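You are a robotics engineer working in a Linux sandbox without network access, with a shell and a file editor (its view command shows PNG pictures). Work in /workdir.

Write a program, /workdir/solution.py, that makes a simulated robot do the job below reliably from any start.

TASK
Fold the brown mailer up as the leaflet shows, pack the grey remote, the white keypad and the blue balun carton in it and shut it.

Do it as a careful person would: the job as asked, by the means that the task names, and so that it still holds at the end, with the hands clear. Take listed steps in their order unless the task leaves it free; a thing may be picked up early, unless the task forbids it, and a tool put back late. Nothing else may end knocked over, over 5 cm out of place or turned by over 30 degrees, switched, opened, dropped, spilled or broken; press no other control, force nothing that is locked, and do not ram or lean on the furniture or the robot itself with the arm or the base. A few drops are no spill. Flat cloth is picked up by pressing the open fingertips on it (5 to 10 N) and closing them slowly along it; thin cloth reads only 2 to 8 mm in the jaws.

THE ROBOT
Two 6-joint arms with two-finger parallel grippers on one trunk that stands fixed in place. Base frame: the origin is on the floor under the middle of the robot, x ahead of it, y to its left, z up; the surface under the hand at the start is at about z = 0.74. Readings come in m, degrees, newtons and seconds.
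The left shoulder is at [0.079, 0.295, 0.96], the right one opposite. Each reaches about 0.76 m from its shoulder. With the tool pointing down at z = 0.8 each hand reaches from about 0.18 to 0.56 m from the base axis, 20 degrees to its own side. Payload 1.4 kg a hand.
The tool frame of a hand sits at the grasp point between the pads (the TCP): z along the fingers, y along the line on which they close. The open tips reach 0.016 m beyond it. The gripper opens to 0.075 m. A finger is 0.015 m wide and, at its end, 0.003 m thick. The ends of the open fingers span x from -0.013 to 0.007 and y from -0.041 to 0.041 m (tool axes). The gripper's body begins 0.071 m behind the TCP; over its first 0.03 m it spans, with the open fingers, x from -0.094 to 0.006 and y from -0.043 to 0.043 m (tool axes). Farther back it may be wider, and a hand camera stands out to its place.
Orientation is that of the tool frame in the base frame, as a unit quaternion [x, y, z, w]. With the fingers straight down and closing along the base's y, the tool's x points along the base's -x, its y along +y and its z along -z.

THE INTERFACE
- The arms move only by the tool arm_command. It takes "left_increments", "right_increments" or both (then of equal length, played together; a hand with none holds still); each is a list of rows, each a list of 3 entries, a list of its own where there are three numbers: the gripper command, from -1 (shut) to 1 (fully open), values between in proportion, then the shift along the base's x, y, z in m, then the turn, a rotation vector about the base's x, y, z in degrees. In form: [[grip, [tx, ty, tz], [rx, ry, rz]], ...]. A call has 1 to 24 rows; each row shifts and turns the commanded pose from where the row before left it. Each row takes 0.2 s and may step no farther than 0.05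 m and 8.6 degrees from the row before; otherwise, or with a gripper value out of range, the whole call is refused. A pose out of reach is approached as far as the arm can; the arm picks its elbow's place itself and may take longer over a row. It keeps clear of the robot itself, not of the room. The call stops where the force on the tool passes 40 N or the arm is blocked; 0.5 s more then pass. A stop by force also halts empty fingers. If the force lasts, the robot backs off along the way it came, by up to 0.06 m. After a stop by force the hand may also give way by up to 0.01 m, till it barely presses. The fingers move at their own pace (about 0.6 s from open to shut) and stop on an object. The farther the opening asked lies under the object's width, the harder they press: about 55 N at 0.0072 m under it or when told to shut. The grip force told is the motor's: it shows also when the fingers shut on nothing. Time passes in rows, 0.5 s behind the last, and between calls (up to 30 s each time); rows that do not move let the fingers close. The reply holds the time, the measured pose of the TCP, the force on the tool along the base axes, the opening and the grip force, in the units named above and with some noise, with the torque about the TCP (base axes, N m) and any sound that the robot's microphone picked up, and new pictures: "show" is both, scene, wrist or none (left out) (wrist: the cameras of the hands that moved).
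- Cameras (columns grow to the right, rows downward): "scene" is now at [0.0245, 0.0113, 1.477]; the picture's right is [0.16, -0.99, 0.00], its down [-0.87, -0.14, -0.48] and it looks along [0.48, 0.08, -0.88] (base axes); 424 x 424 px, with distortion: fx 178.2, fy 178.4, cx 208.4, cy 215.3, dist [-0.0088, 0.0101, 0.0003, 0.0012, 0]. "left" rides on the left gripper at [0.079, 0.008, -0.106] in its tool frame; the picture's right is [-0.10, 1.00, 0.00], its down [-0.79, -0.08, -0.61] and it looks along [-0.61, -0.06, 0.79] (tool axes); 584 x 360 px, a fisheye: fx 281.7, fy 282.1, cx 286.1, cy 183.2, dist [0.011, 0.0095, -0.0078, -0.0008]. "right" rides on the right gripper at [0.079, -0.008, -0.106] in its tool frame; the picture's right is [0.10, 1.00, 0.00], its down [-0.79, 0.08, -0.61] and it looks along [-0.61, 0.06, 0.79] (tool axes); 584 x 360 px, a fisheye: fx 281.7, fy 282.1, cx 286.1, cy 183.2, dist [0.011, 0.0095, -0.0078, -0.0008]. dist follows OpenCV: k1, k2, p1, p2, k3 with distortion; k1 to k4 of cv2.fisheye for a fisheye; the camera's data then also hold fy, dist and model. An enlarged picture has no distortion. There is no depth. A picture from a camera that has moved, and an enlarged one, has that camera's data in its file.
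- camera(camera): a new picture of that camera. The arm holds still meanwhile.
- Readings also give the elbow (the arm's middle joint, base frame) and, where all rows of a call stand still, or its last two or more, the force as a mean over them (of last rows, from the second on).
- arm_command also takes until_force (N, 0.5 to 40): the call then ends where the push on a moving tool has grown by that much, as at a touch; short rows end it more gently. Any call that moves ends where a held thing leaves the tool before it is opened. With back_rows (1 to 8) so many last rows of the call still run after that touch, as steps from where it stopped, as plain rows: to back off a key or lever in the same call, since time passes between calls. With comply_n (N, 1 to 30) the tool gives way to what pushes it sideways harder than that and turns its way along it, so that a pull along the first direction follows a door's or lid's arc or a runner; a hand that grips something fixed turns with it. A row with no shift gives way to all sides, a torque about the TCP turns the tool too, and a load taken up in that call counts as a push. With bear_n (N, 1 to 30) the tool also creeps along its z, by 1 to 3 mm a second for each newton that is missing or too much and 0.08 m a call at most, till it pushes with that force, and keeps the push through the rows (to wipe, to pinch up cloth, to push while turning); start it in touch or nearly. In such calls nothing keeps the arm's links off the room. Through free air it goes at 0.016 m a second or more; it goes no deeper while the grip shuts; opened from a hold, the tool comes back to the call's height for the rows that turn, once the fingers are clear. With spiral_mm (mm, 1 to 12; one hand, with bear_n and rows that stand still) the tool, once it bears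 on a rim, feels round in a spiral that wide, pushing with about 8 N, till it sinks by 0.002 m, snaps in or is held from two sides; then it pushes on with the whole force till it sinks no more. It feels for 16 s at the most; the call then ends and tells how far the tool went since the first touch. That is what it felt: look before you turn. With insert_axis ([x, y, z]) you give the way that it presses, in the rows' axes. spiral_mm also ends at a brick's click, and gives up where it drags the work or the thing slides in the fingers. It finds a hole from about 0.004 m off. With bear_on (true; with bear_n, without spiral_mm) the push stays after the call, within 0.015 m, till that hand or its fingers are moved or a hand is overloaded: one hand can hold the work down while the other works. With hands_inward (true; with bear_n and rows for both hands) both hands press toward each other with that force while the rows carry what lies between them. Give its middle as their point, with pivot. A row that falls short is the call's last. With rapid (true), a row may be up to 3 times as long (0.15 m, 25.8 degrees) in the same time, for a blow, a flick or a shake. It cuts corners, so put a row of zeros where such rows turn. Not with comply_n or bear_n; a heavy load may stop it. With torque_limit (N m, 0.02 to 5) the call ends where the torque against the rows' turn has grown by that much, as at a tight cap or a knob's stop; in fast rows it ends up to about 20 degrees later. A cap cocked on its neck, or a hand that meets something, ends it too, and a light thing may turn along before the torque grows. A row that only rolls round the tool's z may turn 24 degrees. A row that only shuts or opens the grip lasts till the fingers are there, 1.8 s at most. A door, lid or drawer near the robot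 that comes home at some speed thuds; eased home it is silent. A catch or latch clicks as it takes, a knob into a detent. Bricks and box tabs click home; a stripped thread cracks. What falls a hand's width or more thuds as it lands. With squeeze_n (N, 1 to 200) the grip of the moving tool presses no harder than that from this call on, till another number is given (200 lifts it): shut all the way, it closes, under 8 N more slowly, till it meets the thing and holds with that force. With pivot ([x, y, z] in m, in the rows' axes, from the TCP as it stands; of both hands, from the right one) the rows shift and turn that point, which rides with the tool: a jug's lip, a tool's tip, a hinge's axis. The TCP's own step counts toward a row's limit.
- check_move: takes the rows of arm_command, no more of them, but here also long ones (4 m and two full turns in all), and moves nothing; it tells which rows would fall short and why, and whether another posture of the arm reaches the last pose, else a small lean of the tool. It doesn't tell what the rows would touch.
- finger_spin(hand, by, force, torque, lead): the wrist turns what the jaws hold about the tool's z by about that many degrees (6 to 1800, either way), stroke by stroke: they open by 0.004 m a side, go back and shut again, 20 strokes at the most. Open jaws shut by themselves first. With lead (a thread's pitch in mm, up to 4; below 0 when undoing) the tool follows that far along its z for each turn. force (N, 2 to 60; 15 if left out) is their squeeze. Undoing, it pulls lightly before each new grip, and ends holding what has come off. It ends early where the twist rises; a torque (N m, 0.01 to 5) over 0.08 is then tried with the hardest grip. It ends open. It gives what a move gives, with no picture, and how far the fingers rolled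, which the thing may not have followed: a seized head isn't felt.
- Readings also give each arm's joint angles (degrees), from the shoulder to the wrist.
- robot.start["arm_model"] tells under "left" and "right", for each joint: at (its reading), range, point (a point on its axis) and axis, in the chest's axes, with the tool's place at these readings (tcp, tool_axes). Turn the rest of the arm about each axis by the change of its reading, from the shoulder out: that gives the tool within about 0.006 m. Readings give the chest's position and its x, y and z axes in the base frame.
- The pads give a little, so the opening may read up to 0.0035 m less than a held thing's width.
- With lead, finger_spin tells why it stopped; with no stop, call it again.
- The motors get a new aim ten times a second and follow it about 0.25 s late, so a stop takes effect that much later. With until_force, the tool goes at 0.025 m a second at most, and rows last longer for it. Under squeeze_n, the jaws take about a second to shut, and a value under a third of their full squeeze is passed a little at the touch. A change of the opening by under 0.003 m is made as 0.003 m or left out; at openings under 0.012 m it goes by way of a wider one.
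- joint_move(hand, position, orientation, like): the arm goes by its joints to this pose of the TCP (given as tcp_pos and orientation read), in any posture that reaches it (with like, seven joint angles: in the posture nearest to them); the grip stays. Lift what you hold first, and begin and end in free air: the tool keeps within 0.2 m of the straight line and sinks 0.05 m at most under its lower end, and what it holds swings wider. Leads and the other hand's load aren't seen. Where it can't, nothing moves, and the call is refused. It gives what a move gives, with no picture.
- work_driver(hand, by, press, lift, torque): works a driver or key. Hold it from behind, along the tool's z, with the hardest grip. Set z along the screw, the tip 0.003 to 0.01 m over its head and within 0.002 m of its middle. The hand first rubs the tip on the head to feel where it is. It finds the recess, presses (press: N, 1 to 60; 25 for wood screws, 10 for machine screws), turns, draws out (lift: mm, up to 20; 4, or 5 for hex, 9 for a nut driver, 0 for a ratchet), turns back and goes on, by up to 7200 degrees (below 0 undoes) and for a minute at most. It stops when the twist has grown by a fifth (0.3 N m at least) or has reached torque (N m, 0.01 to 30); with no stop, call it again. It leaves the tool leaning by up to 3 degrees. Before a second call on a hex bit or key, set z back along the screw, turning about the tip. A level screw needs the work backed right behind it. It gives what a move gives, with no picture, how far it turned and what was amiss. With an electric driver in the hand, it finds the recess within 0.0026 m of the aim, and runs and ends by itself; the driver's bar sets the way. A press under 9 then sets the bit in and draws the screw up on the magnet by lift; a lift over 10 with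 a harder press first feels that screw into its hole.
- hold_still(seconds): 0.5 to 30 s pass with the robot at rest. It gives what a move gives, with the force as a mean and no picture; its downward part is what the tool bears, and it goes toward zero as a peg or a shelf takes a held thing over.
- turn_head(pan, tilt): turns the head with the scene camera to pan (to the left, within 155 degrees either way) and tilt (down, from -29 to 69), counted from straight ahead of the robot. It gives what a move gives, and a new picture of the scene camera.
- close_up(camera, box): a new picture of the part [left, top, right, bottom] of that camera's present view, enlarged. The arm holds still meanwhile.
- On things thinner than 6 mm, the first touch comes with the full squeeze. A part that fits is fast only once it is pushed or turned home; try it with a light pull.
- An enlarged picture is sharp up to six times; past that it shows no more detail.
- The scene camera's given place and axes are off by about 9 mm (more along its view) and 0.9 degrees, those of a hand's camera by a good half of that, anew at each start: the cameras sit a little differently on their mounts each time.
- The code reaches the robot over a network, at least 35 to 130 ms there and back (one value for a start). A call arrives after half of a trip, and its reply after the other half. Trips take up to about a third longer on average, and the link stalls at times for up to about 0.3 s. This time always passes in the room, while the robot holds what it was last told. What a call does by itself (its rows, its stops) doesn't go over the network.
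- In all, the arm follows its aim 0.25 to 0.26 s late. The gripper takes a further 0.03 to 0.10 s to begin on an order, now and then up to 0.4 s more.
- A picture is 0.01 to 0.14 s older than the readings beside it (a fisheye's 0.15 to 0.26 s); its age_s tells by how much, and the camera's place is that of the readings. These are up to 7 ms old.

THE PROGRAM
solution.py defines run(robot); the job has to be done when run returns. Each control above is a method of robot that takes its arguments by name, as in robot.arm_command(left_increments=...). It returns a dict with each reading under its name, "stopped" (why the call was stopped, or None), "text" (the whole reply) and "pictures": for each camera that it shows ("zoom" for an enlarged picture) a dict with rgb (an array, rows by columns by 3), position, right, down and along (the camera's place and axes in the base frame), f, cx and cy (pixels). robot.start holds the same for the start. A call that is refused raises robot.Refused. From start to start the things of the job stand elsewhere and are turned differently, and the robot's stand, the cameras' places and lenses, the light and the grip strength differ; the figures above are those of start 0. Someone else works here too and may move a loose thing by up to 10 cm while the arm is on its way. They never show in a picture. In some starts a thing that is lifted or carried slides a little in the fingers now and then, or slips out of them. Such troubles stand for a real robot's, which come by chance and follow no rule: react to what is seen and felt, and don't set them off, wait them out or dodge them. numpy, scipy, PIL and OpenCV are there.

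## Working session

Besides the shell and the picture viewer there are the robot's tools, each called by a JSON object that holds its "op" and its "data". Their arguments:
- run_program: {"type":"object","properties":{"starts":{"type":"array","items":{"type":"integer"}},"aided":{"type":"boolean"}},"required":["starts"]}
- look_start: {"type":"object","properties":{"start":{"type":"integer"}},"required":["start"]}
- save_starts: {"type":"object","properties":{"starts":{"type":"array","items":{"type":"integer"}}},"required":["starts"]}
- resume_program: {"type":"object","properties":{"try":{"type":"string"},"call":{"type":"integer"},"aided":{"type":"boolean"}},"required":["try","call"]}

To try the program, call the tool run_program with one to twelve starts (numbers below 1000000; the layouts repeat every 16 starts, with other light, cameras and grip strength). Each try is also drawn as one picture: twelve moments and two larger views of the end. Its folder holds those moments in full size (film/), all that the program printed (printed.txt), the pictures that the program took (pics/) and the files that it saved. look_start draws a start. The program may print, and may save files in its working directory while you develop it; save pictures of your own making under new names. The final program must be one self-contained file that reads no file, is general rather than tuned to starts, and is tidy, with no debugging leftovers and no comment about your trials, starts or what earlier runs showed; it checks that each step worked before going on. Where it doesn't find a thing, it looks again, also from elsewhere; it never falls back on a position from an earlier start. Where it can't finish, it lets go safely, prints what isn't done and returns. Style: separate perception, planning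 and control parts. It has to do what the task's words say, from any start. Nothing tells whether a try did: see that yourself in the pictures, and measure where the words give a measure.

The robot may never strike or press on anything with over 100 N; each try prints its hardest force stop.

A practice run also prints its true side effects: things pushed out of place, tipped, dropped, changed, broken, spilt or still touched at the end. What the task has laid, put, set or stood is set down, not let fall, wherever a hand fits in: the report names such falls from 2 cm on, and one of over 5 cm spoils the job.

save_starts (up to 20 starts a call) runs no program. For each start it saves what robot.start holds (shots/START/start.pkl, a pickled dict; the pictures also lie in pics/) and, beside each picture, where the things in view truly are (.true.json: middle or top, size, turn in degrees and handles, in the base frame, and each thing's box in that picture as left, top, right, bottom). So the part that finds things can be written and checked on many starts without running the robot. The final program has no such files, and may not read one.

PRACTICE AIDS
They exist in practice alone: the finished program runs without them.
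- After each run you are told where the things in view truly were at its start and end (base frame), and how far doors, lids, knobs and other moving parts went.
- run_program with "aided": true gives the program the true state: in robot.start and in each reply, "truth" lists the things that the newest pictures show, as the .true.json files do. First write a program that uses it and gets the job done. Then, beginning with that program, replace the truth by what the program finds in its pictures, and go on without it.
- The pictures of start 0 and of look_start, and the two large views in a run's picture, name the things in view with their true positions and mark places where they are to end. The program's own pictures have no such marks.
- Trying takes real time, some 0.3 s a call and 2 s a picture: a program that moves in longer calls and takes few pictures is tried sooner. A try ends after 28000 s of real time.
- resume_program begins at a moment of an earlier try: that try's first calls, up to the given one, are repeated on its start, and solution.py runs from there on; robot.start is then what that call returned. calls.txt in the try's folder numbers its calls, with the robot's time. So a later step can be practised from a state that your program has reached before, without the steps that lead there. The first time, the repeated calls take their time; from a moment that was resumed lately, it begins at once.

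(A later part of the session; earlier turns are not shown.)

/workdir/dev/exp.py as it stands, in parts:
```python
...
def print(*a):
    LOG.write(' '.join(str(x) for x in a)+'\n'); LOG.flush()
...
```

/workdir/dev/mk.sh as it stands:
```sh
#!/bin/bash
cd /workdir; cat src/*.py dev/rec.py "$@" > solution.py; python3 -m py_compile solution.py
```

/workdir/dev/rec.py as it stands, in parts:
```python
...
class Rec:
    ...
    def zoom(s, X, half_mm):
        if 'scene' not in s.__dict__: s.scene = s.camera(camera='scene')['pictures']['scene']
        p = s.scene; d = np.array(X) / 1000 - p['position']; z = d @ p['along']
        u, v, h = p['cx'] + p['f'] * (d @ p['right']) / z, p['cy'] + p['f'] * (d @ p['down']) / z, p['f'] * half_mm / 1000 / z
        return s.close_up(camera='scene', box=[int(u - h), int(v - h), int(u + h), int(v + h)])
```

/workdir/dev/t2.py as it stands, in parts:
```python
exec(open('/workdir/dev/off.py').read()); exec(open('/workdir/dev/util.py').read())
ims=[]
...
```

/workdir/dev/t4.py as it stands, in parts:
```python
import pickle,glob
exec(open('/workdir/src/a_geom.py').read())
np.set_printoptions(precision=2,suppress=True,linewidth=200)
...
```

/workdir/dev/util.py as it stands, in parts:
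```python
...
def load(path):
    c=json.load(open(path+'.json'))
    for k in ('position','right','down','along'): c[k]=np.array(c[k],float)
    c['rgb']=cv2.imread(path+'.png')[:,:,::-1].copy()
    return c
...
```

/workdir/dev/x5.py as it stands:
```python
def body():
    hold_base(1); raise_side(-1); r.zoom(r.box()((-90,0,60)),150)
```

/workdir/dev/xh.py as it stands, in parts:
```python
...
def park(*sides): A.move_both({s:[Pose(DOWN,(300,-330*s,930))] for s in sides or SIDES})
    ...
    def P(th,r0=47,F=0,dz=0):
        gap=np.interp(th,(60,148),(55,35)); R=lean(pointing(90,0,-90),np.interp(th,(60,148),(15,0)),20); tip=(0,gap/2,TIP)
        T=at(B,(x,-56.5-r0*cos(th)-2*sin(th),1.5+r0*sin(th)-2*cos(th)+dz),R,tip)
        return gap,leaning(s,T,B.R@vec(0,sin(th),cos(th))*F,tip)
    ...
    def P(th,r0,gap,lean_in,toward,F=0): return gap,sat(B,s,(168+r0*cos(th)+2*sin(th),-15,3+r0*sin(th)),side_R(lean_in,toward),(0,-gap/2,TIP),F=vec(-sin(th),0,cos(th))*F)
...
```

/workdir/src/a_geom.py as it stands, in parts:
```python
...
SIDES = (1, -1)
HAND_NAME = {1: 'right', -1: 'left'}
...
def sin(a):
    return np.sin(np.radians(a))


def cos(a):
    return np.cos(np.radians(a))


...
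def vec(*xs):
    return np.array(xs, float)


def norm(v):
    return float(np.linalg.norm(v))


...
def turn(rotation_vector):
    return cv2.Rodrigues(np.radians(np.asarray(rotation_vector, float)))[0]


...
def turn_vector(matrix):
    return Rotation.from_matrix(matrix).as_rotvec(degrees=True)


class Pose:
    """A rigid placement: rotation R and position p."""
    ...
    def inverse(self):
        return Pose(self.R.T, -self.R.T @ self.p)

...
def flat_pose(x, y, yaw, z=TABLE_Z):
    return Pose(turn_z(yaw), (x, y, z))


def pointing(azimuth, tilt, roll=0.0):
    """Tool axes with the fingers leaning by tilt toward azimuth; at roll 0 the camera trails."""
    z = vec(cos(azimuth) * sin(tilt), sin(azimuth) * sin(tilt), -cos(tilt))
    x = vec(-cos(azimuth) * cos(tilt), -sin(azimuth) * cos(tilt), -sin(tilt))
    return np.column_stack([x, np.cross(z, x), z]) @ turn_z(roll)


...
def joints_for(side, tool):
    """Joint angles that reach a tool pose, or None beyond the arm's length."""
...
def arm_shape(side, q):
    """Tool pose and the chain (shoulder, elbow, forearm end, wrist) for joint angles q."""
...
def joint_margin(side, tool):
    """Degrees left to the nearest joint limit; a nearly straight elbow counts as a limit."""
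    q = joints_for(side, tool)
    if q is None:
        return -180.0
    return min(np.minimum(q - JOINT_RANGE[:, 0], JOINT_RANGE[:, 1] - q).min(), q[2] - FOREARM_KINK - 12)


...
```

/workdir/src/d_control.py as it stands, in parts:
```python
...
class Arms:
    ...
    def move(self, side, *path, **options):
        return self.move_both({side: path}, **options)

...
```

```bash
cd /workdir; cat dev/off.py dev/model0.py dev/util.py dev/mont.py dev/t6.py
```

```text
"""offline planning helpers (mailer frame, mm)"""
import numpy as np, cv2, pickle
from scipy.spatial.transform import Rotation as Rot
from scipy.spatial import cKDTree
np.set_printoptions(precision=1,suppress=True,linewidth=200)
exec(open('/workdir/dev/lib0.py').read().split('class Bot')[0].replace('precision=4','precision=1'))
exec(open('/workdir/dev/model0.py').read())
def sd(a): return np.sin(np.radians(a))
def cd(a): return np.cos(np.radians(a))
LIM=np.array([[-148,173],[-88,118],[2,175],[-88,88],[2,178],[-118,118.]])
def ik(h,p,R):
    s=1 if h=='right' else -1
    W=p-0.1664*R[:,2]-0.044*R[:,0]; S=np.array([0.06,-0.3*s,0.96]); d=W-S
    psi=np.arctan2(d[1],d[0]); er=np.array([np.cos(psi),np.sin(psi),0]); et=np.array([-er[1],er[0],0]); z=R[:,2]
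    phi=np.arctan2(z@er,z[2])%(2*np.pi)
    link=er*np.sin(phi)+np.array([0,0,np.cos(phi)]); J4=W-0.0737*link
    r=(J4-S)@er-0.02; hh=(J4-S)[2]; D=np.hypot(r,hh); a,b=0.264,0.2523
    c=(D*D-a*a-b*b)/(2*a*b)
    if c>1: return None,None
    e=np.arccos(max(c,-1)); q2=np.arctan2(r,hh)-np.arctan2(b*np.sin(e),a+b*np.cos(e)); q3=e+np.radians(13.76)
    x0=np.cross(et,link)
    q6=np.arctan2(np.cross(x0,R[:,0])@z,x0@R[:,0])
    q=np.degrees([s*psi,q2,q3,phi-q2-q3,np.pi/2-s*np.arcsin(z@et),s*q6])
    E=S+er*(0.02+a*np.sin(q2))+[0,0,a*np.cos(q2)]
    return q,dict(W=W,J4=J4,E=E,S=S,x0=x0,et=et)
def margin(q): return -99 if q is None else np.minimum(q-LIM[:,0],LIM[:,1]-q).min()
def grip_pts(gap):
    P=[];L=[]
    for z in np.r_[16:-73:-4]:
        xl=np.interp(-z,[-16,40,57,72],[-6,-55,-95,-95]); th=np.interp(-z,[-16,0,20,40,60,72],[2,5,10,17,24.5,27])
        for x in np.linspace(xl,6,max(3,int((6-xl)/5))):
            for s in (-1,1):
                for y in (0,th): P.append((x,s*(gap/2+y),z)); L.append('tip' if z>-10 else 'finger')
    for x in np.linspace(-95,6,15):
        for y in np.linspace(-43,43,13):
            for z in (-72,-87): P.append((x,y,z)); L.append('rail')
    for a in range(0,360,20):
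        for z in range(-90,-150,-10): P.append((-45+30*cd(a),30*sd(a),z)); L.append('motor')
    for x in range(-15,75,8):
        for y in (-12,12):
            for z in (-118,-132): P.append((x,y,z)); L.append('camarm')
    for x in (65,82,100):
        for y in (-25,0,25):
            for z in (-100,-120,-140): P.append((x,y,z)); L.append('cam')
    return np.array(P,float)/1000,np.array(L)
SPH=Rot.random(120,random_state=0).apply([0,0,1])
def arm_pts(h,p,R,gap):
    q,J=ik(h,p,R); P,L=grip_pts(gap); P=P@R.T+p
    if q is not None:
        ex=[J['W']+0.042*SPH,J['W']-0.035*J['x0']+0.035*SPH,J['J4']+0.045*SPH]+[J['J4']+(J['E']-J['J4'])*t+0.04*SPH for t in np.linspace(0.15,1,7)]
        P=np.vstack([P]+ex); L=np.r_[L,['wrist']*360,['fore']*840]
    return q,P,L
def panel_pts(ang,R,t):
    out={}
    for n,(Rp,tp) in frames(ang,R,t).items():
        pts=PANELS[n][3]; lo,hi=pts.min(0),pts.max(0)
        g=np.array([(x,y) for x in np.arange(lo[0],hi[0],0.004) for y in np.arange(lo[1],hi[1],0.004) if cv2.pointPolygonTest((pts*1000).astype(np.float32),(x*1000,y*1000),False)>=0]) if n not in _C else None
        if g is not None: _C[n]=np.vstack([g]+[np.linspace(a,b,int(np.linalg.norm(b-a)/0.003)+2) for a,b in zip(pts,np.roll(pts,-1,0))])
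        out[n]=np.c_[_C[n],np.zeros(len(_C[n]))]@Rp.T+tp
    return out
_C={}
class Sc:
    def __init__(s,x=0.41,y=0,yaw=-90): s.R=Rz(yaw); s.t=np.array([x,y,0.74])
    def pose(s,X,R,tip=(0,0,16)):
        R=s.R@R; return s.t+s.R@np.array(X)/1000-R@np.array(tip)/1000,R
    def check(s,ang,hands,lim=12,tag=''):
        """hands: {h:(X,R,gap[,tip])}"""
        PP=panel_pts(ang,s.R,s.t+[0,0,0.0015]); cl={}; txt=tag
        for h,v in hands.items():
            p,R=s.pose(v[0],v[1],*v[3:]); q,P,L=arm_pts(h,p,R,v[2]); cl[h]=(P,L)
            txt+=f' | {h[0]} '+('UNREACH' if q is None else 'q'+str(np.round(q).astype(int))+(' LIMIT' if margin(q)<3 else ''))
            if body_gap(h,p,R)<20: txt+=' BODY:%.0f'%body_gap(h,p,R)
            for part in dict.fromkeys(L):
                Q=P[L==part]; T=cKDTree(Q)
                zz=(Q[:,2].min()-0.74)*1000
                if zz<lim and part not in('tip',) and (part!='finger' or zz<4): txt+=f' {part}/table:{zz:.0f}'
                for n,X in PP.items():
                    d=T.query(X,distance_upper_bound=0.03)[0].min()*1000-1.5
                    if d<(lim if part not in('tip','finger') else 5): txt+=f' {part}/{n}:{d:.0f}'
        if len(cl)==2:
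            d,i=cKDTree(cl['left'][0]).query(cl['right'][0]); k=d.argmin()
            txt+=f" | arms {d[k]*1000:.0f} ({cl['left'][1][i[k]]},{cl['right'][1][k]})"
        print(txt)
def aim(az,tilt,roll):
    """fingers point toward azimuth az (mailer frame, deg from +x), tilt from straight down; roll 0: camera on the lower side"""
    z=np.array([cd(az)*sd(tilt),sd(az)*sd(tilt),-cd(tilt)]); x=np.array([-cd(az)*cd(tilt),-sd(az)*cd(tilt),-sd(tilt)])
    return tool(z,x)@Rz(roll)
_LOC=np.array([(0,0,0),(-80,-35,-80),(-80,35,-80),(-10,-35,-80),(-10,35,-80),(82,0,-120),(-44,0,-166)],float); _RAD=np.array([19,17,17,25,25,10,33.,42,35,40])
def body_gap(h,p,R):
    P=p*1000+_LOC@R.T; q,j=ik(h,p,R)
    if q is None: return 99
    P=np.vstack([P,j['J4']*1000,(j['W']-0.035*j['x0'])*1000,(j['J4']*0.8+j['E']*0.2)*1000]); d=np.stack([P[:,0]-170.4,P[:,2]-868.4],-1); box=np.linalg.norm(np.maximum(d,0),axis=-1)+np.minimum(d.max(-1),0)
    sh=np.linalg.norm(np.stack([P[:,0]-15,np.abs(P[:,1])-300,np.maximum(P[:,2]-950,0)],-1),axis=-1)-111
    return (np.minimum(box,sh)-_RAD).min()
def lean(R,ax,ay): return Ry(ay)@Rx(ax)@R
import cv2
def mirror(pts): return [(-x,y) for x,y in pts][::-1]
def sym(half): return half+mirror(half)
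def make_panels():
    notch=[(11*np.cos(a),-123+11*np.sin(a)) for a in np.radians([90,60,30,0])]
    corner=[(62.3+20*np.cos(a),293.8-20+20*np.sin(a)) for a in np.radians([0,22,45,68,90])]
    P={'base':(None,None,None,sym([(98.3,-56.5),(98.3,56.5)])),
       'front':('base',(0,-56.5),(-1,0),sym(notch+[(94.8,-123),(94.8,-56.5)])[:-1]),
       'back':('base',(0,56.5),(1,0),sym([(94.8,56.5),(94.8,123.4)])),
       'lid':('back',(0,123.4),(1,0),sym([(87.1,123.4),(87.1,232.8)])),
       'tuck':('lid',(0,232.8),(1,0),sym([(82.3,232.8)]+corner))}
    right={'fear':('front',94.8,[(94.8,-121),(121,-120),(146.5,-107),(146.5,-63),(143,-59.5),(94.8,-59.5)]),
       'bear':('back',94.8,[(94.8,59.5),(143,59.5),(146.5,63),(146.5,107),(121,120),(94.8,121)]),
       'wing':('lid',87.1,[(87.1,126.5),(100,128.5),(113,135.5),(128,151),(144.5,174),(144.5,208),(87.1,227)]),
       'outer':('base',98.3,[(98.3,-57.5),(165.3,-57.5),(165.3,57.5),(98.3,57.5)]),
       'top':('outer',165.3,[(165.3,-53.6),(172.2,-53.6),(172.2,53.6),(165.3,53.6)]),
       'inner':('top',172.2,[(172.2,-53.6),(237,-50.7),(237,50.7),(172.2,53.6)])}
    for n,(par,x,pts) in right.items():
        sided=par in right
        P[n+'R']=(par+'R'*sided,(x,0),(0,-1),pts)
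        P[n+'L']=(par+'L'*sided,(-x,0),(0,1),mirror(pts))
    return {n:(par,None if h is None else np.array([*h,0])/1000,None if a is None else np.array([*a,0.]),np.array(pts)/1000) for n,(par,h,a,pts) in P.items()}
PANELS=make_panels()
def frames(ang,R=np.eye(3),t=np.zeros(3)):
    F={'base':(R,np.array(t,float))}
    for n,(par,h,a,_) in PANELS.items():
        if par:
            Q=rv(a*ang.get(n,0)); Rp,tp=F[par]
            F[n]=(Rp@Q,tp+Rp@(h-Q@h))
    return F
def draw(c,F,scale=2):
    im=cv2.resize(c['rgb'],None,fx=scale,fy=scale,interpolation=cv2.INTER_CUBIC)[:,:,::-1].copy()
    for n,(R,t) in F.items():
        pts=PANELS[n][3]; s=np.sign((c['position']-t)@R[:,2])*0.0015
        Q=np.vstack([np.linspace(a,b,8) for a,b in zip(pts,np.roll(pts,-1,0))])
        X=np.c_[Q,np.full(len(Q),s)]@R.T+t
        uv=(project(c,X)+0.5)*scale-0.5
        cv2.polylines(im,[np.round(uv*8).astype(np.int32)],True,(255,0,0),1,cv2.LINE_AA,3)
    return im
import numpy as np, cv2, json
def load(path):
    c=json.load(open(path+'.json'))
    for k in ('position','right','down','along'): c[k]=np.array(c[k],float)
    c['rgb']=cv2.imread(path+'.png')[:,:,::-1].copy()
    return c
def project(c,X):
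    d=np.asarray(X,float)-c['position']
    x=d@c['right'];y=d@c['down'];z=d@c['along']
    fy=c.get('fy',c['f'])
    if c.get('model')=='fisheye':
        r=np.hypot(x,y)+1e-12; th=np.arctan2(r,z); k=c['dist']; t2=th*th
        td=th*(1+t2*(k[0]+t2*(k[1]+t2*(k[2]+t2*k[3]))))
        a=x/r*td;b=y/r*td
    else:
        a=x/z;b=y/z
        if c.get('model')=='radial':
            k1,k2,p1,p2,k3=c['dist'];r2=a*a+b*b;g=1+r2*(k1+r2*(k2+r2*k3))
            a,b=a*g+2*p1*a*b+p2*(r2+2*a*a),b*g+p1*(r2+2*b*b)+2*p2*a*b
    return np.stack([c['cx']+c['f']*a,c['cy']+fy*b],-1)
def ortho(c,centre,yaw,z,xr,yr,res):
    xs=np.arange(xr[0],xr[1],res);ys=np.arange(yr[1],yr[0],-res)
    U,V=np.meshgrid(xs,ys);a=np.radians(yaw)
    X=np.stack([centre[0]+U*np.cos(a)-V*np.sin(a),centre[1]+U*np.sin(a)+V*np.cos(a),np.full_like(U,z)],-1)
    p=project(c,X).astype(np.float32)
    return cv2.remap(c['rgb'],p[...,0],p[...,1],cv2.INTER_CUBIC)
import sys,cv2,numpy as np,glob
# usage: mont.py run cols scale ids...
run=sys.argv[1]
d=sorted(glob.glob('/workdir/runs/*'))[-1] if run=='last' else glob.glob(f'/workdir/runs/{int(run):03d}_*')[0]
cols=int(sys.argv[2]); sc=float(sys.argv[3]); ids=sys.argv[4:]
fs=[]
if not ids or ids[0].startswith('+'):
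    lo=int(ids[0][1:]) if ids else 1
    fs=[f for f in sorted(glob.glob(d+'/pics/*.png')) if int(f.split('/')[-1].split('_')[0])>=lo and (len(ids)<2 or any(k in f for k in ids[1:]))]
else:
    for i in ids:
        fs+=sorted(glob.glob(d+(f'/pics/{int(i):03d}_*.png' if i.isdigit() else '/'+i)))
ims=[]
for f in fs:
    im=cv2.imread(f); im=cv2.resize(im,None,fx=sc,fy=sc,interpolation=cv2.INTER_AREA if sc<1 else cv2.INTER_CUBIC)
    cv2.putText(im,f.split('/')[-1][:-4],(4,16),0,0.5,(0,0,255),1); ims.append(im)
H=max(i.shape[0] for i in ims);W=max(i.shape[1] for i in ims)
M=np.zeros((H*((len(ims)+cols-1)//cols),W*min(cols,len(ims)),3),np.uint8)
for k,im in enumerate(ims): M[k//cols*H:k//cols*H+im.shape[0],k%cols*W:k%cols*W+im.shape[1]]=im
cv2.imwrite('/workdir/pics/m.png',M); print(d,len(ims),M.shape)
exec(open('/workdir/dev/off.py').read())
S=Sc(0.395,0.0,-90)
H=((-50,-8,3),lean(aim(90,0,0),18,-10),0)
W=82
def ear_pt(e,ph,rho,h,d):
    up=np.array([0,e*cd(W),sd(W)]); inn=np.array([0,-e*sd(W),cd(W)]); ex=np.array([1.,0,0])
    return np.array([94.8,e*56.5,1.5])+h*up+rho*(ex*cd(ph)+inn*sd(ph))-d*(inn*cd(ph)-ex*sd(ph))
for ph in (120,148):
    R=aim(np.interp(ph,(0,60,100,148),(190,160,132,120)),np.interp(ph,(0,148),(50,40)),90)
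    S.check({'front':W,'back':W,'lid':6,'bearR':ph},{'left':H,'right':(ear_pt(1,ph,36,24,7),R,0)},tag='b%d'%ph)
for ph in (120,148):
    R=lean(aim(15,0,0),np.interp(ph,(0,90,148),(20,5,-8)),20)
    S.check({'front':W,'back':W,'lid':6,'bearR':88,'fearR':ph},{'left':H,'right':(ear_pt(-1,ph,36,26,7),R,0)},tag='f%d'%ph)
a={'front':W,'back':W,'lid':6,'bearR':88,'fearR':88,'bearL':88,'fearL':88}
S.check({**a,'outerR':90},{'left':H,'right':((98,-5,112),lean(aim(90,0,0),15,0),3)},tag='up')
S.check({**a,'outerR':90,'topR':45,'innerR':45},{'left':H,'right':((103,-12,45),lean(aim(90,0,0),18,20),60,(0,30,16))},tag='roll')
S.check({**a,'outerR':90,'topR':90,'innerR':90},{'left':H,'right':((95,-12,22),lean(aim(90,0,0),18,0),10)},tag='end')
```

View /workdir/start0/pics/000_scene.png

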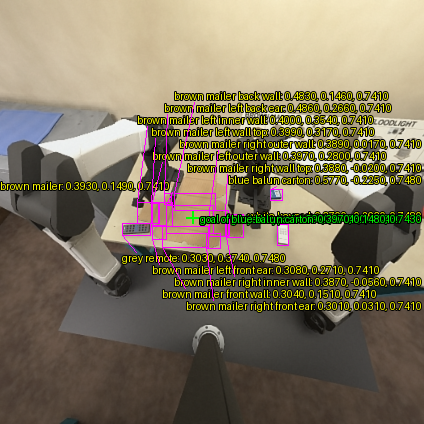

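```bash
cd /workdir; cat shots/8/pics/000_scene.true.json | head -c 5000; ls runs/047_start8 runs/047_start8/film runs/047_start8/pics | head -60
```

```text
{"time_s": 0.0, "things": [{"name": "brown mailer", "centre": [0.404, -0.056, 0.741], "size": [0.196, 0.113, 0.003], "yaw": -81.0, "tilt": 0, "foot_top_z": [0.74, 0.743], "box": [186, 206, 230, 236]}, {"name": "grey remote", "centre": [0.433, 0.285, 0.748], "size": [0.042, 0.118, 0.016], "yaw": -63.0, "tilt": 0, "foot_top_z": [0.74, 0.756], "box": [128, 211, 146, 233]}, {"name": "brown mailer inside", "top": [0.408, -0.055, 0.743], "size": [0.152, 0.086], "yaw": -81.0}, {"name": "white keypad", "centre": [0.31, -0.368, 0.748], "size": [0.042, 0.088, 0.016], "yaw": 151.0, "tilt": 0, "foot_top_z": [0.74, 0.756], "box": [264, 223, 285, 236]}, {"name": "blue balun carton", "centre": [0.486, -0.356, 0.748], "size": [0.05, 0.076, 0.016], "yaw": 136.0, "tilt": 0, "foot_top_z": [0.74, 0.756], "box": [255, 193, 267, 206]}, {"name": "brown mailer left front ear", "centre": [0.298, 0.049, 0.741], "handles": [[0.299, 0.069, 0.741]], "moves": "turns", "axis": [0.99, 0.15, 0.0], "pivot": [0.3, 0.024, 0.741], "now": -0.0, "shut_open": [90.0, 0.0], "box": [180, 236, 194, 249]}, {"name": "brown mailer right front ear", "centre": [0.334, -0.188, 0.741], "handles": [[0.341, -0.206, 0.741]], "moves": "turns", "axis": [-0.99, -0.15, 0.0], "pivot": [0.328, -0.163, 0.741], "now": -0.0, "shut_open": [90.0, 0.0], "box": [230, 223, 243, 237]}, {"name": "brown mailer left outer wall", "centre": [0.384, 0.075, 0.741], "moves": "turns", "axis": [0.99, 0.15, 0.0], "pivot": [0.389, 0.041, 0.741], "now": -0.0, "shut_open": [90.0, 0.0], "box": [174, 220, 190, 239]}, {"name": "brown mailer left wall top", "centre": [0.378, 0.111, 0.741], "moves": "turns",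 "axis": [0.99, 0.15, 0.0], "pivot": [0.379, 0.108, 0.741], "now": 0.0, "shut_open": [90.0, 0.0]}, {"name": "brown mailer front wall", "centre": [0.315, -0.069, 0.741], "moves": "turns", "axis": [-0.15, 0.99, 0.0], "pivot": [0.348, -0.064, 0.741], "now": 0.0, "shut_open": [90.0, 0.0], "box": [191, 225, 234, 249]}, {"name": "brown mailer right wall top", "centre": [0.429, -0.223, 0.741], "moves": "turns", "axis": [-0.99, -0.15, 0.0], "pivot": [0.429, -0.219, 0.741], "now": 0.0, "shut_open": [90.0, 0.0], "box": [234, 203, 243, 221]}, {"name": "brown mailer right inner wall", "centre": [0.435, -0.259, 0.741], "handles": [[0.439, -0.284, 0.741]], "moves": "turns", "axis": [-0.99, -0.15, 0.0], "pivot": [0.43, -0.226, 0.741], "now": 0.0, "shut_open": [90.0, 0.0], "box": [236, 201, 256, 221]}, {"name": "brown mailer left inner wall", "centre": [0.372, 0.147, 0.741], "handles": [[0.369, 0.172, 0.741]], "moves": "turns", "axis": [0.99, 0.15, 0.0], "pivot": [0.377, 0.114, 0.741], "now": 0.0, "shut_open": [90.0, 0.0], "box": [157, 224, 174, 242]}, {"name": "brown mailer right outer wall", "centre": [0.424, -0.186, 0.741], "moves": "turns", "axis": [-0.99, -0.15, 0.0], "pivot": [0.419, -0.153, 0.741], "now": -0.0, "shut_open": [90.0, 0.0], "box": [222, 203, 243, 225]}, {"name": "brown mailer left back ear", "centre": [0.473, 0.076, 0.741], "handles": [[0.466, 0.095, 0.741]], "moves": "turns", "axis": [0.99, 0.15, 0.0], "pivot": [0.479, 0.052, 0.741], "now": 0.0, "shut_open": [90.0, 0.0]}, {"name": "brown mailer right back ear", "centre": [0.509, -0.161, 0.741], "handles": [[0.509, -0.181, 0.741]], "moves": "turns", "axis": [-0.99, -0.15, 0.0], "pivot": [0.508, -0.136, 0.741], "now": 0.0, "shut_open": [90.0, 0.0], "box": [218, 195, 230, 206]}]}runs/047_start8:
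calls.txt
film
film.png
log.txt
pics
printed.txt
rec.pkl
solution.py

runs/047_start8/film:
00_196s.png
01_207s.png
02_219s.png
03_246s.png
04_264s.png
05_278s.png
06_298s.png
07_320s.png
08_337s.png
09_376s.png
10_376s.png
11_382s.png

runs/047_start8/pics:
210_zoom.json
210_zoom.png
236_scene.json
236_scene.png
237_zoom.json
237_zoom.png
242_zoom.json
242_zoom.png
```

```bash
cd /workdir; python3 - <<'E'
import pickle,numpy as np
d=pickle.load(open('runs/006_start0/rec2.pkl','rb'))
print(type(d),len(d))
x=d[0] if isinstance(d,list) else d
def sh(x,ind=0):
    if isinstance(x,dict):
        for k,v in x.items():
            print(' '*ind,k,type(v).__name__, getattr(v,'shape','') if not isinstance(v,(int,float,str)) else str(v)[:80])
            if isinstance(v,dict) and ind<4: sh(v,ind+2)
    elif isinstance(x,(list,tuple)):
        for v in x[:3]: sh(v,ind+2)
sh(x)
s=pickle.load(open('shots/8/start.pkl','rb'))
print(s.keys()); print(s['arm_model']); print({k:v for k,v in s['pictures']['left'].items() if k!='rgb'})
E
ls runs/006_start0/pics | head -50
```

```text
<class 'list'> 16
   position ndarray (3,)
   right ndarray (3,)
   down ndarray (3,)
   along ndarray (3,)
   f float 281.7
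   cx float 286.1
   cy float 183.2
   fy float 282.1
   dist ndarray (4,)
   model str fisheye
   age_s float 0.176
   rgb ndarray (360, 584, 3)
dict_keys(['stopped', 'text', 'time_s', 'left_tcp_pos', 'left_orientation', 'left_ft_force', 'left_moment', 'left_finger_gap', 'left_finger_force', 'left_joint angles', 'left_elbow', 'right_tcp_pos', 'right_orientation', 'right_ft_force', 'right_moment', 'right_finger_gap', 'right_finger_force', 'right_joint angles', 'right_elbow', 'chest position', 'chest axes', 'head pan, tilt', 'pictures', 'arm_model'])
{'left': {'at': [44.39, 17.76, 0.0, 90.32, 71.43, 89.53, 43.84], 'range': [[-148.0, 173.0], [-88.0, 118.0], [0.0, 0.0], [2.0, 175.0], [-88.0, 88.0], [2.0, 178.0], [-118.0, 118.0]], 'point': [[0.06, 0.3, -0.0409], [0.0743, 0.286, 0.0], [0.0743, 0.286, 0.0], [0.1318, 0.2297, 0.2514], [0.3116, 0.0537, 0.2324], [0.3403, 0.0257, 0.1588], [0.3121, 0.0529, 0.1231]], 'axis': [[0.0, 0.0, -1.0], [0.6995, 0.7146, 0.0], [0.0, 0.0, 0.0], [0.6995, 0.7146, 0.0], [0.6995, 0.7146, 0.0], [0.7146, -0.6995, 0.0086], [-0.0004, 0.0119, 0.9999]], 'slides': [False, False, False, False, False, False, False], 'tcp': [0.2681, 0.0517, -0.0079], 'tool_axes': [[-1.0, 0.0095, -0.0006], [0.0095, 0.9999, -0.0119], [0.0004, -0.0119, -0.9999]]}, 'right': {'at': [8.58, 3.6, 0.0, 107.37, 68.63, 89.59, 8.1], 'range': [[-148.0, 173.0], [-88.0, 118.0], [0.0, 0.0], [2.0, 175.0], [-88.0, 88.0], [2.0, 178.0], [-118.0, 118.0]], 'point': [[0.06, -0.3, -0.0409], [0.0798, -0.297, 0.0], [0.0798, -0.297, 0.0], [0.0962, -0.2945, 0.2635], [0.3436, -0.2572, 0.2318], [0.3832, -0.2512, 0.1581], [0.3443, -0.2568, 0.1225]], 'axis': [[0.0, 0.0, 1.0], [-0.1493, 0.9888, 0.0], [0.0, 0.0, 0.0], [-0.1493, 0.9888, 0.0], [-0.1493, 0.9888, 0.0], [-0.9888, -0.1493, -0.007], [0.0058, 0.0081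, -1.0]], 'slides': [False, False, False, False, False, False, False], 'tcp': [0.3011, -0.2561, -0.0087], 'tool_axes': [[-0.9999, -0.0084, -0.0059], [-0.0084, 0.9999, 0.0081], [0.0058, 0.0081, -1.0]]}}
{'position': array([0.1896, 0.0614, 1.0588]), 'right': array([ 0.1052,  0.9944, -0.0118]), 'down': array([ 0.7863, -0.0759,  0.6132]), 'along': array([ 0.6089, -0.0738, -0.7898]), 'f': 281.7, 'cx': 286.1, 'cy': 183.2, 'fy': 282.1, 'dist': array([ 0.011 ,  0.0095, -0.0078, -0.0008]), 'model': 'fisheye', 'age_s': 0.165}
000_left.json
000_left.png
000_right.json
000_right.png
000_scene.json
000_scene.png
002_scene.json
002_scene.png
004_zoom.json
004_zoom.png
007_zoom.json
007_zoom.png
009_zoom.json
009_zoom.png
012_zoom.json
012_zoom.png
014_zoom.json
014_zoom.png
018_right.json
018_right.png
020_right.json
020_right.png
023_right.json
023_right.png
025_right.json
025_right.png
028_right.json
028_right.png
030_right.json
030_right.png
033_right.json
033_right.png
035_right.json
035_right.png
039_left.json
039_left.png
042_left.json
042_left.png
044_left.json
044_left.png
046_left.json
046_left.png
049_left.json
049_left.png
051_left.json
051_left.png
054_left.json
054_left.png
056_left.json
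056_left.png
```

```bash
cd /workdir; python3 dev/mont.py 6 2 1.3 18 23 39 46
```

```text
/workdir/runs/006_start0 4 (936, 1518, 3)
```

View /workdir/pics/m.png

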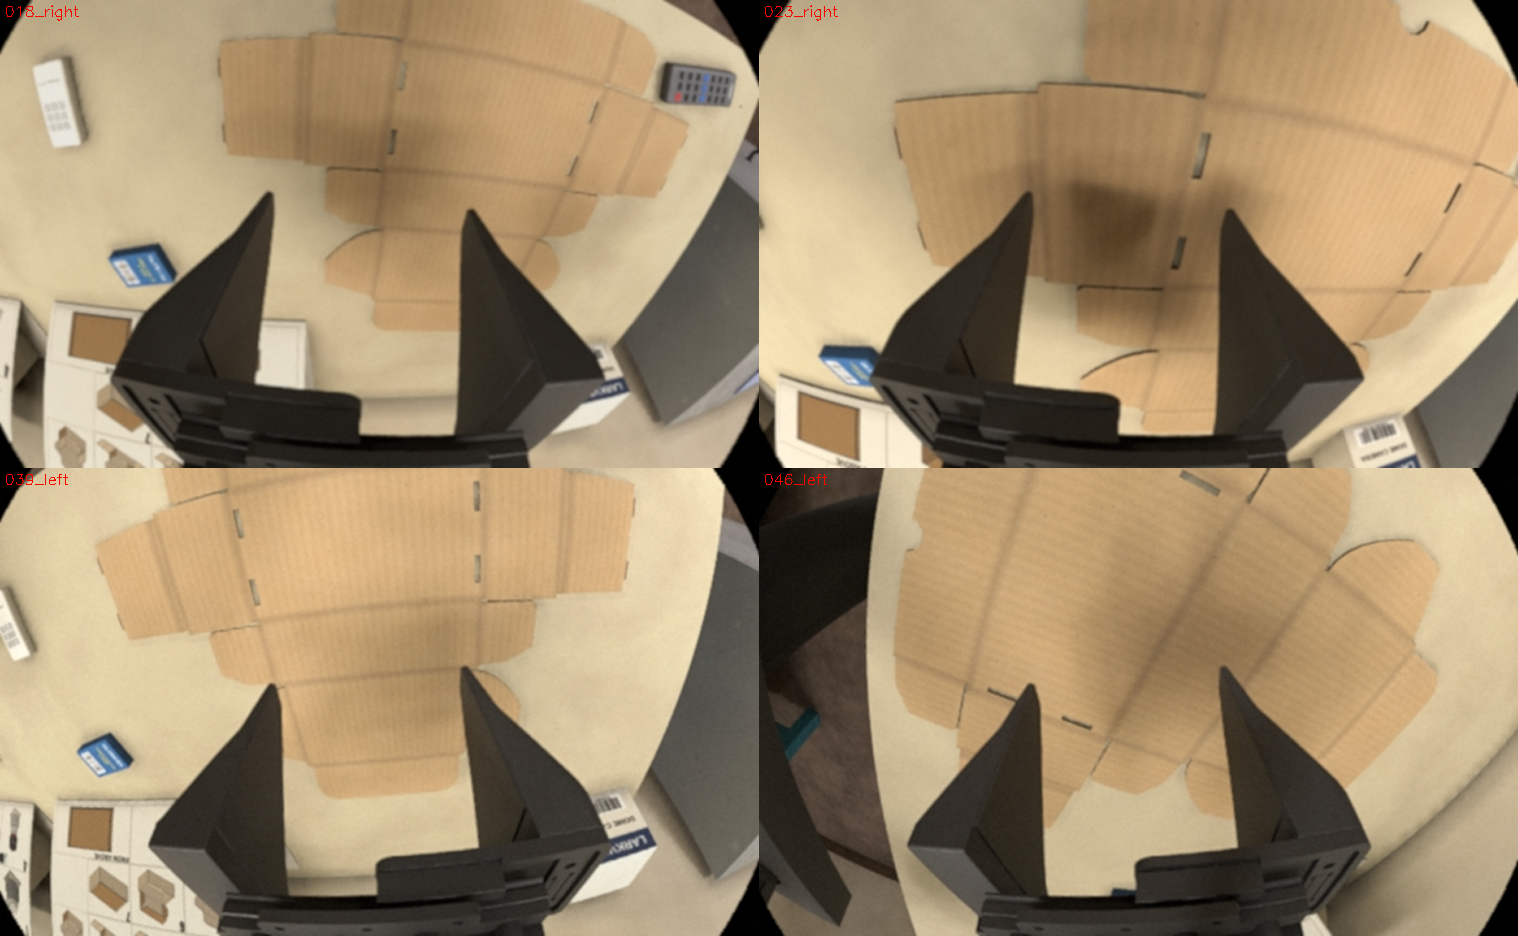

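```bash
cd /workdir; cat > dev/g1.py <<'E'
import sys
exec(open('/workdir/src/a_geom.py').read())
import pickle
exec(open('/workdir/dev/util.py').read())
rng=np.random.default_rng(1)
_LOC=np.array([(0,0,0),(-80,-35,-80),(-80,35,-80),(-10,-35,-80),(-10,35,-80),(82,0,-120),(-44,0,-166)],float); _RAD=np.array([19,17,17,25,25,10,33.,42])
def bgap(s,T):
    q=joints_for(s,T); P=np.vstack([T(_LOC),arm_shape(s,q)[1][2]]); d=np.stack([P[:,0]-170.4,P[:,2]-868.4],-1); box=np.linalg.norm(np.maximum(d,0),axis=-1)+np.minimum(d.max(-1),0)
    sh=np.linalg.norm(np.stack([P[:,0]-15,np.abs(P[:,1])-300,np.maximum(P[:,2]-950,0)],-1),axis=-1)-111
    return (np.minimum(box,sh)-_RAD).min()
B=flat_pose(404,-56,-81); pts=B([(237,0,0),(-237,0,0),(0,-123,0),(0,293,0),(146,-110,0),(-146,-110,0),(144,200,0),(-144,200,0),(0,0,0),(146,110,0),(-146,110,0)])
out={}
for s in SIDES:
    L=[]
    while len(L)<22:
        R=pointing(rng.uniform(-180,180),rng.uniform(0,50),rng.uniform(-180,180)); T=Pose(R,(rng.uniform(250,560),rng.uniform(-260,160),rng.uniform(830,930)))
        if joint_margin(s,T)<8 or bgap(s,T)<50: continue
        c=T.inverse()(pts)-vec(79,-8*s,-106); x=c@vec(0,1,0); y=c@vec(-.79,0,-.61); z=c@vec(-.61,0,.79)
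        r=np.hypot(x,y); th=np.arctan2(r,z); u,v=282*th*x/r,282*th*y/r
        vis=(abs(u)<270)&(v>-175)&(v<40)
        if vis.sum()>=8: L.append(T)
    # order greedily
    q=[joints_for(s,T) for T in L]; cur=joints_for(s,Pose(pointing(0,0),(300,-330*s,930))); order=[]
    while len(order)<len(L):
        k=min((i for i in range(len(L)) if i not in order),key=lambda i:np.abs(q[i]-cur).max()); order.append(k); cur=q[k]
    out[s]=[(np.round(turn_vector(L[k].R),1).tolist(),np.round(L[k].p).tolist()) for k in order]
    print(np.round([q[k] for k in order]).astype(int).T)
open('/workdir/dev/x7.py','w').write('POSES='+repr(out)+'''
def body():
    park(); out=[]
    r.zoom((420,-50,740),330); out.append(dict(side=0,pic=r.zoom((420,-50,740),330)['pictures']['zoom']))
    for s in SIDES:
        for rv,p in POSES[s]:
            A.move(s,75,Pose(turn(rv),p)); x=r.camera(camera=HAND_NAME[s])
            out.append(dict(side=s,pic=x['pictures'][HAND_NAME[s]],r={k:v for k,v in x.items() if k not in('pictures','truth','text')},aim=(A.aim[s].R,A.aim[s].p)))
        park(s)
    _pickle.dump(out,open('cal.pkl','wb'))
''')
E
python3 dev/g1.py; dev/mk.sh dev/xh.py dev/x7.py
```

```text
[[  9  33  36  38  20  47  52  34  58  36  62  55  43  18  29 -17   7  15
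    3   3  18   1]
 [ 18  -1   8  11  10  32  31  17   6  -2  34  36  -9 -21 -20   5  33  39
   48  37  17  19]
 [120 123 117 112 106  84  85  98 118 126  86  74 130 148 147 126  75  63
   50  69 108 128]
 [ 30  24  40  49  61  52  69  46  32  39  80  59  42  14   6  67  73  68
   73  65  49   0]
 [ 73  83  95  97  90  95 114  94 110  87 119 114 125  89  82  57  81  85
   62  64  56  55]
 [ -8  -2  11  23  46  24  41  76  67 102  95  97  27  -1  18  52  19 -23
  -48 -74 -65 -95]]
[[ 32  17  39  45  64  52  38  34  55  20  48  40  35  60  38  50  19  34
   34  21   8  12]
 [ 38  45  44  27  23   9  -4   9 -14 -12  -8  -2  10  20  17  35  30  22
   11   0  40  59]
 [ 76  73  57  87 101 115 134 139 144 156 142 125 113 101 104  73  83  97
  110 122  78  35]
 [ 48  45  66  47  21  28  11  -5   7  -5   4  28  52  58  58  67  42  45
   44  29  66  75]
 [ 75  74  88  83 106  90  76  73 102  66  98  94  85 121  94 106  74  64
   83  62  43  65]
 [-17 -25  -4   3  39  40  17  -5  16  42  67  81 100  88  60 -45 -55 -67
  -63 -47 -47 -47]]
```

{"op": "run_program", "data": {"starts": [8], "aided": true}}

```text
start 8: the program ran to its end; ended at 86 s after 95 calls; force stops 0; side effects: none; picture: runs/048_start8/film.png
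truly, at the start (base frame, m): brown mailer middle [0.404, -0.056, 0.741], turned -81.0 degrees; grey remote middle [0.433, 0.285, 0.748], turned -63.0 degrees; brown mailer inside top [0.408, -0.055, 0.743], turned -81.0 degrees; white keypad middle [0.31, -0.368, 0.748], turned 151.0 degrees; blue balun carton middle [0.486, -0.356, 0.748], turned 136.0 degrees; brown mailer left front ear middle [0.298, 0.049, 0.741], turned to -0.0 degrees (shut 90.0, open 0.0); brown mailer right front ear middle [0.334, -0.188, 0.741], turned to -0.0 degrees (shut 90.0, open 0.0); brown mailer left outer wall middle [0.384, 0.075, 0.741], turned to -0.0 degrees (shut 90.0, open 0.0); brown mailer left wall top middle [0.378, 0.111, 0.741], turned to 0.0 degrees (shut 90.0, open 0.0); brown mailer front wall middle [0.315, -0.069, 0.741], turned to 0.0 degrees (shut 90.0, open 0.0); brown mailer right wall top middle [0.429, -0.223, 0.741], turned to 0.0 degrees (shut 90.0, open 0.0); brown mailer right inner wall middle [0.435, -0.259, 0.741], turned to 0.0 degrees (shut 90.0, open 0.0); brown mailer left inner wall middle [0.372, 0.147, 0.741], turned to 0.0 degrees (shut 90.0, open 0.0); brown mailer right outer wall middle [0.424, -0.186, 0.741], turned to -0.0 degrees (shut 90.0, open 0.0); brown mailer left back ear middle [0.473, 0.076, 0.741], turned to 0.0 degrees (shut 90.0, open 0.0); brown mailer right back ear middle [0.509, -0.161, 0.741], turned to 0.0 degrees (shut 90.0, open 0.0)
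truly, at the end (base frame, m): brown mailer middle [0.404, -0.056, 0.741], turned -81.0 degrees; grey remote middle [0.433, 0.285, 0.748], turned -63.0 degrees; brown mailer inside top [0.408, -0.055, 0.743], turned -81.0 degrees; white keypad middle [0.31, -0.368, 0.748], turned 151.0 degrees; blue balun carton middle [0.486, -0.356, 0.748], turned 136.0 degrees; brown mailer right front ear middle [0.334, -0.188, 0.741], turned to -0.0 degrees (shut 90.0, open 0.0); brown mailer right inner wall middle [0.435, -0.259, 0.741], turned to 0.0 degrees (shut 90.0, open 0.0); brown mailer right wall top middle [0.429, -0.223, 0.741], turned to 0.0 degrees (shut 90.0, open 0.0); brown mailer right outer wall middle [0.424, -0.186, 0.741], turned to -0.0 degrees (shut 90.0, open 0.0); brown mailer left inner wall middle [0.372, 0.147, 0.741], turned to 0.0 degrees (shut 90.0, open 0.0); brown mailer left wall top middle [0.378, 0.111, 0.741], turned to 0.0 degrees (shut 90.0, open 0.0); brown mailer front wall middle [0.315, -0.069, 0.741], turned to 0.0 degrees (shut 90.0, open 0.0); brown mailer right back ear middle [0.509, -0.161, 0.741], turned to 0.0 degrees (shut 90.0, open 0.0); brown mailer left outer wall middle [0.384, 0.075, 0.741], turned to -0.0 degrees (shut 90.0, open 0.0); brown mailer left front ear middle [0.298, 0.049, 0.741], turned to -0.0 degrees (shut 90.0, open 0.0); brown mailer left back ear middle [0.473, 0.076, 0.741], turned to 0.0 degrees (shut 90.0, open 0.0)
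truly, parts that move: brown mailer left front ear turns from 90 (shut) to 0 (open) degrees: -0 at the start, -0 to -0 on the way, -0 at the end; brown mailer right front ear turns from 90 (shut) to 0 (open) degrees: -0 at the start, -0 to -0 on the way, -0 at the end; brown mailer left outer wall turns from 90 (shut) to 0 (open) degrees: -0 at the start, -0 to -0 on the way, -0 at the end; brown mailer left wall top turns from 90 (shut) to 0 (open) degrees: 0 at the start, 0 to 0 on the way, 0 at the end; brown mailer front wall turns from 90 (shut) to 0 (open) degrees: 0 at the start, 0 to 0 on the way, 0 at the end; brown mailer right wall top turns from 90 (shut) to 0 (open) degrees: 0 at the start, 0 to 0 on the way, 0 at the end; brown mailer right inner wall turns from 90 (shut) to 0 (open) degrees: 0 at the start, 0 to 0 on the way, 0 at the end; brown mailer left inner wall turns from 90 (shut) to 0 (open) degrees: 0 at the start, 0 to 0 on the way, 0 at the end
```

```bash
cd /workdir; cat > src/b_model.py <<'E'


# ---------------------------------------------------------------------------
# The mailer. Its frame lies on the table under the middle of its floor: x to the right, y toward the lid.
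# Every panel is given where it lies in the flat blank; a fold is 0 when flat and 90 when the mailer is shut.
# ---------------------------------------------------------------------------

CARD = 3.0
HALF_WIDTH, HALF_DEPTH, WALL_HEIGHT = 98.3, 56.5, 67.0


def arc(x, y, radius, angles):
    return [(x + radius * cos(a), y + radius * sin(a)) for a in angles]


def mirrored(points):
    return [(-x, y) for x, y in reversed(points)]


def make_panels():
    """name: (parent, point on the crease, axis of the fold, anticlockwise outline)."""
    middle = {
        'floor': (None, 0, [(98.3, -56.5), (98.3, 56.5)]),
        'front': ('floor', -56.5, arc(0, -123, 11, (80, 50, 25, 0)) + [(94.8, -123), (94.8, -56.5)]),
        'back': ('floor', 56.5, [(94.8, 56.5), (94.8, 123.4)]),
        'lid': ('back', 123.4, [(87.1, 123.4), (87.1, 232.8)]),
        'tuck': ('lid', 232.8, [(82.3, 232.8)] + arc(62.3, 273.8, 20, (0, 22, 45, 68, 90)))}
    right = {
        'front ear': ('front', 94.8, [(94.8, -121), (121, -120), (146.5, -107), (146.5, -63), (143, -59.5), (94.8, -59.5)]),
        'back ear': ('back', 94.8, [(94.8, 59.5), (143, 59.5), (146.5, 63), (146.5, 107), (121, 120), (94.8, 121)]),
        'wing': ('lid', 87.1, [(87.1, 126.5), (100, 128.5), (113, 135.5), (128, 151), (144.5, 174), (144.5, 208), (87.1, 227)]),
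        'outer': ('floor', 98.3, [(98.3, -57.5), (165.3, -57.5), (165.3, 57.5), (98.3, 57.5)]),
        'top': ('outer', 165.3, [(165.3, -53.6), (172.2, -53.6), (172.2, 53.6), (165.3, 53.6)]),
        'inner': ('top', 172.2, [(172.2, -53.6), (237, -50.7), (237, 50.7), (172.2, 53.6)])}
    panels = {name: (parent, vec(0, y, CARD / 2), vec(np.sign(y), 0, 0), np.array(half + mirrored(half)))
              for name, (parent, y, half) in middle.items()}
    for side in SIDES:
        for name, (parent, x, outline) in right.items():
            panels[name, side] = ((parent, side) if parent in right else parent, vec(side * x, 0, CARD / 2), vec(0, -side, 0),
                                  np.array(outline if side > 0 else mirrored(outline)))
    return panels


PANELS = make_panels()


def panel_frames(place, folds):
    """Where each panel is when the floor lies at place and the creases are folded so far."""
    frames = {}
    for name, (parent, crease, axis, _) in PANELS.items():
        if parent is None:
            frames[name] = place
        else:
            R = turn(axis * folds.get(name, 0.0))
            frames[name] = frames[parent] @ Pose(R, crease - R @ crease)
    return frames
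E
cat > dev/v1.py <<'E'
import pickle,glob
for f in ('a_geom','b_model'): exec(open(f'/workdir/src/{f}.py').read())
D=pickle.load(open('/workdir/runs/048_start8/cal.pkl','rb'))
ims=[]
for k in (0,3,30):
    im=D[k]['pic']['rgb'].astype(np.float32)+8; print(im.shape)
    g=cv2.GaussianBlur(im,(0,0),0.8)
    c=np.log(g[...,0]/g[...,1]); c2=np.log(g[...,0]/g[...,2])
    row=[D[k]['pic']['rgb'][:,:,::-1],cv2.cvtColor(np.clip(c*700,0,255).astype(np.uint8),cv2.COLOR_GRAY2BGR),cv2.cvtColor(np.clip(c2*350,0,255).astype(np.uint8),cv2.COLOR_GRAY2BGR)]
    ims.append(np.hstack([cv2.resize(x,(560,int(560*x.shape[0]/x.shape[1]))) for x in row]))
cv2.imwrite('/workdir/pics/m.png',np.vstack(ims))
print({k:v for k,v in D[0]['pic'].items() if k!='rgb'})
E
python3 dev/v1.py
```

```text
(424, 424, 3)
(360, 584, 3)
(360, 584, 3)
{'position': array([ 0.0246, -0.0086,  1.4768]), 'right': array([-0.1202, -0.9927,  0.    ]), 'down': array([-0.8716,  0.1056, -0.4787]), 'along': array([ 0.4752, -0.0576, -0.878 ]), 'f': 537.1, 'cx': 218.3, 'cy': 211.4, 'age_s': 0.024}
```

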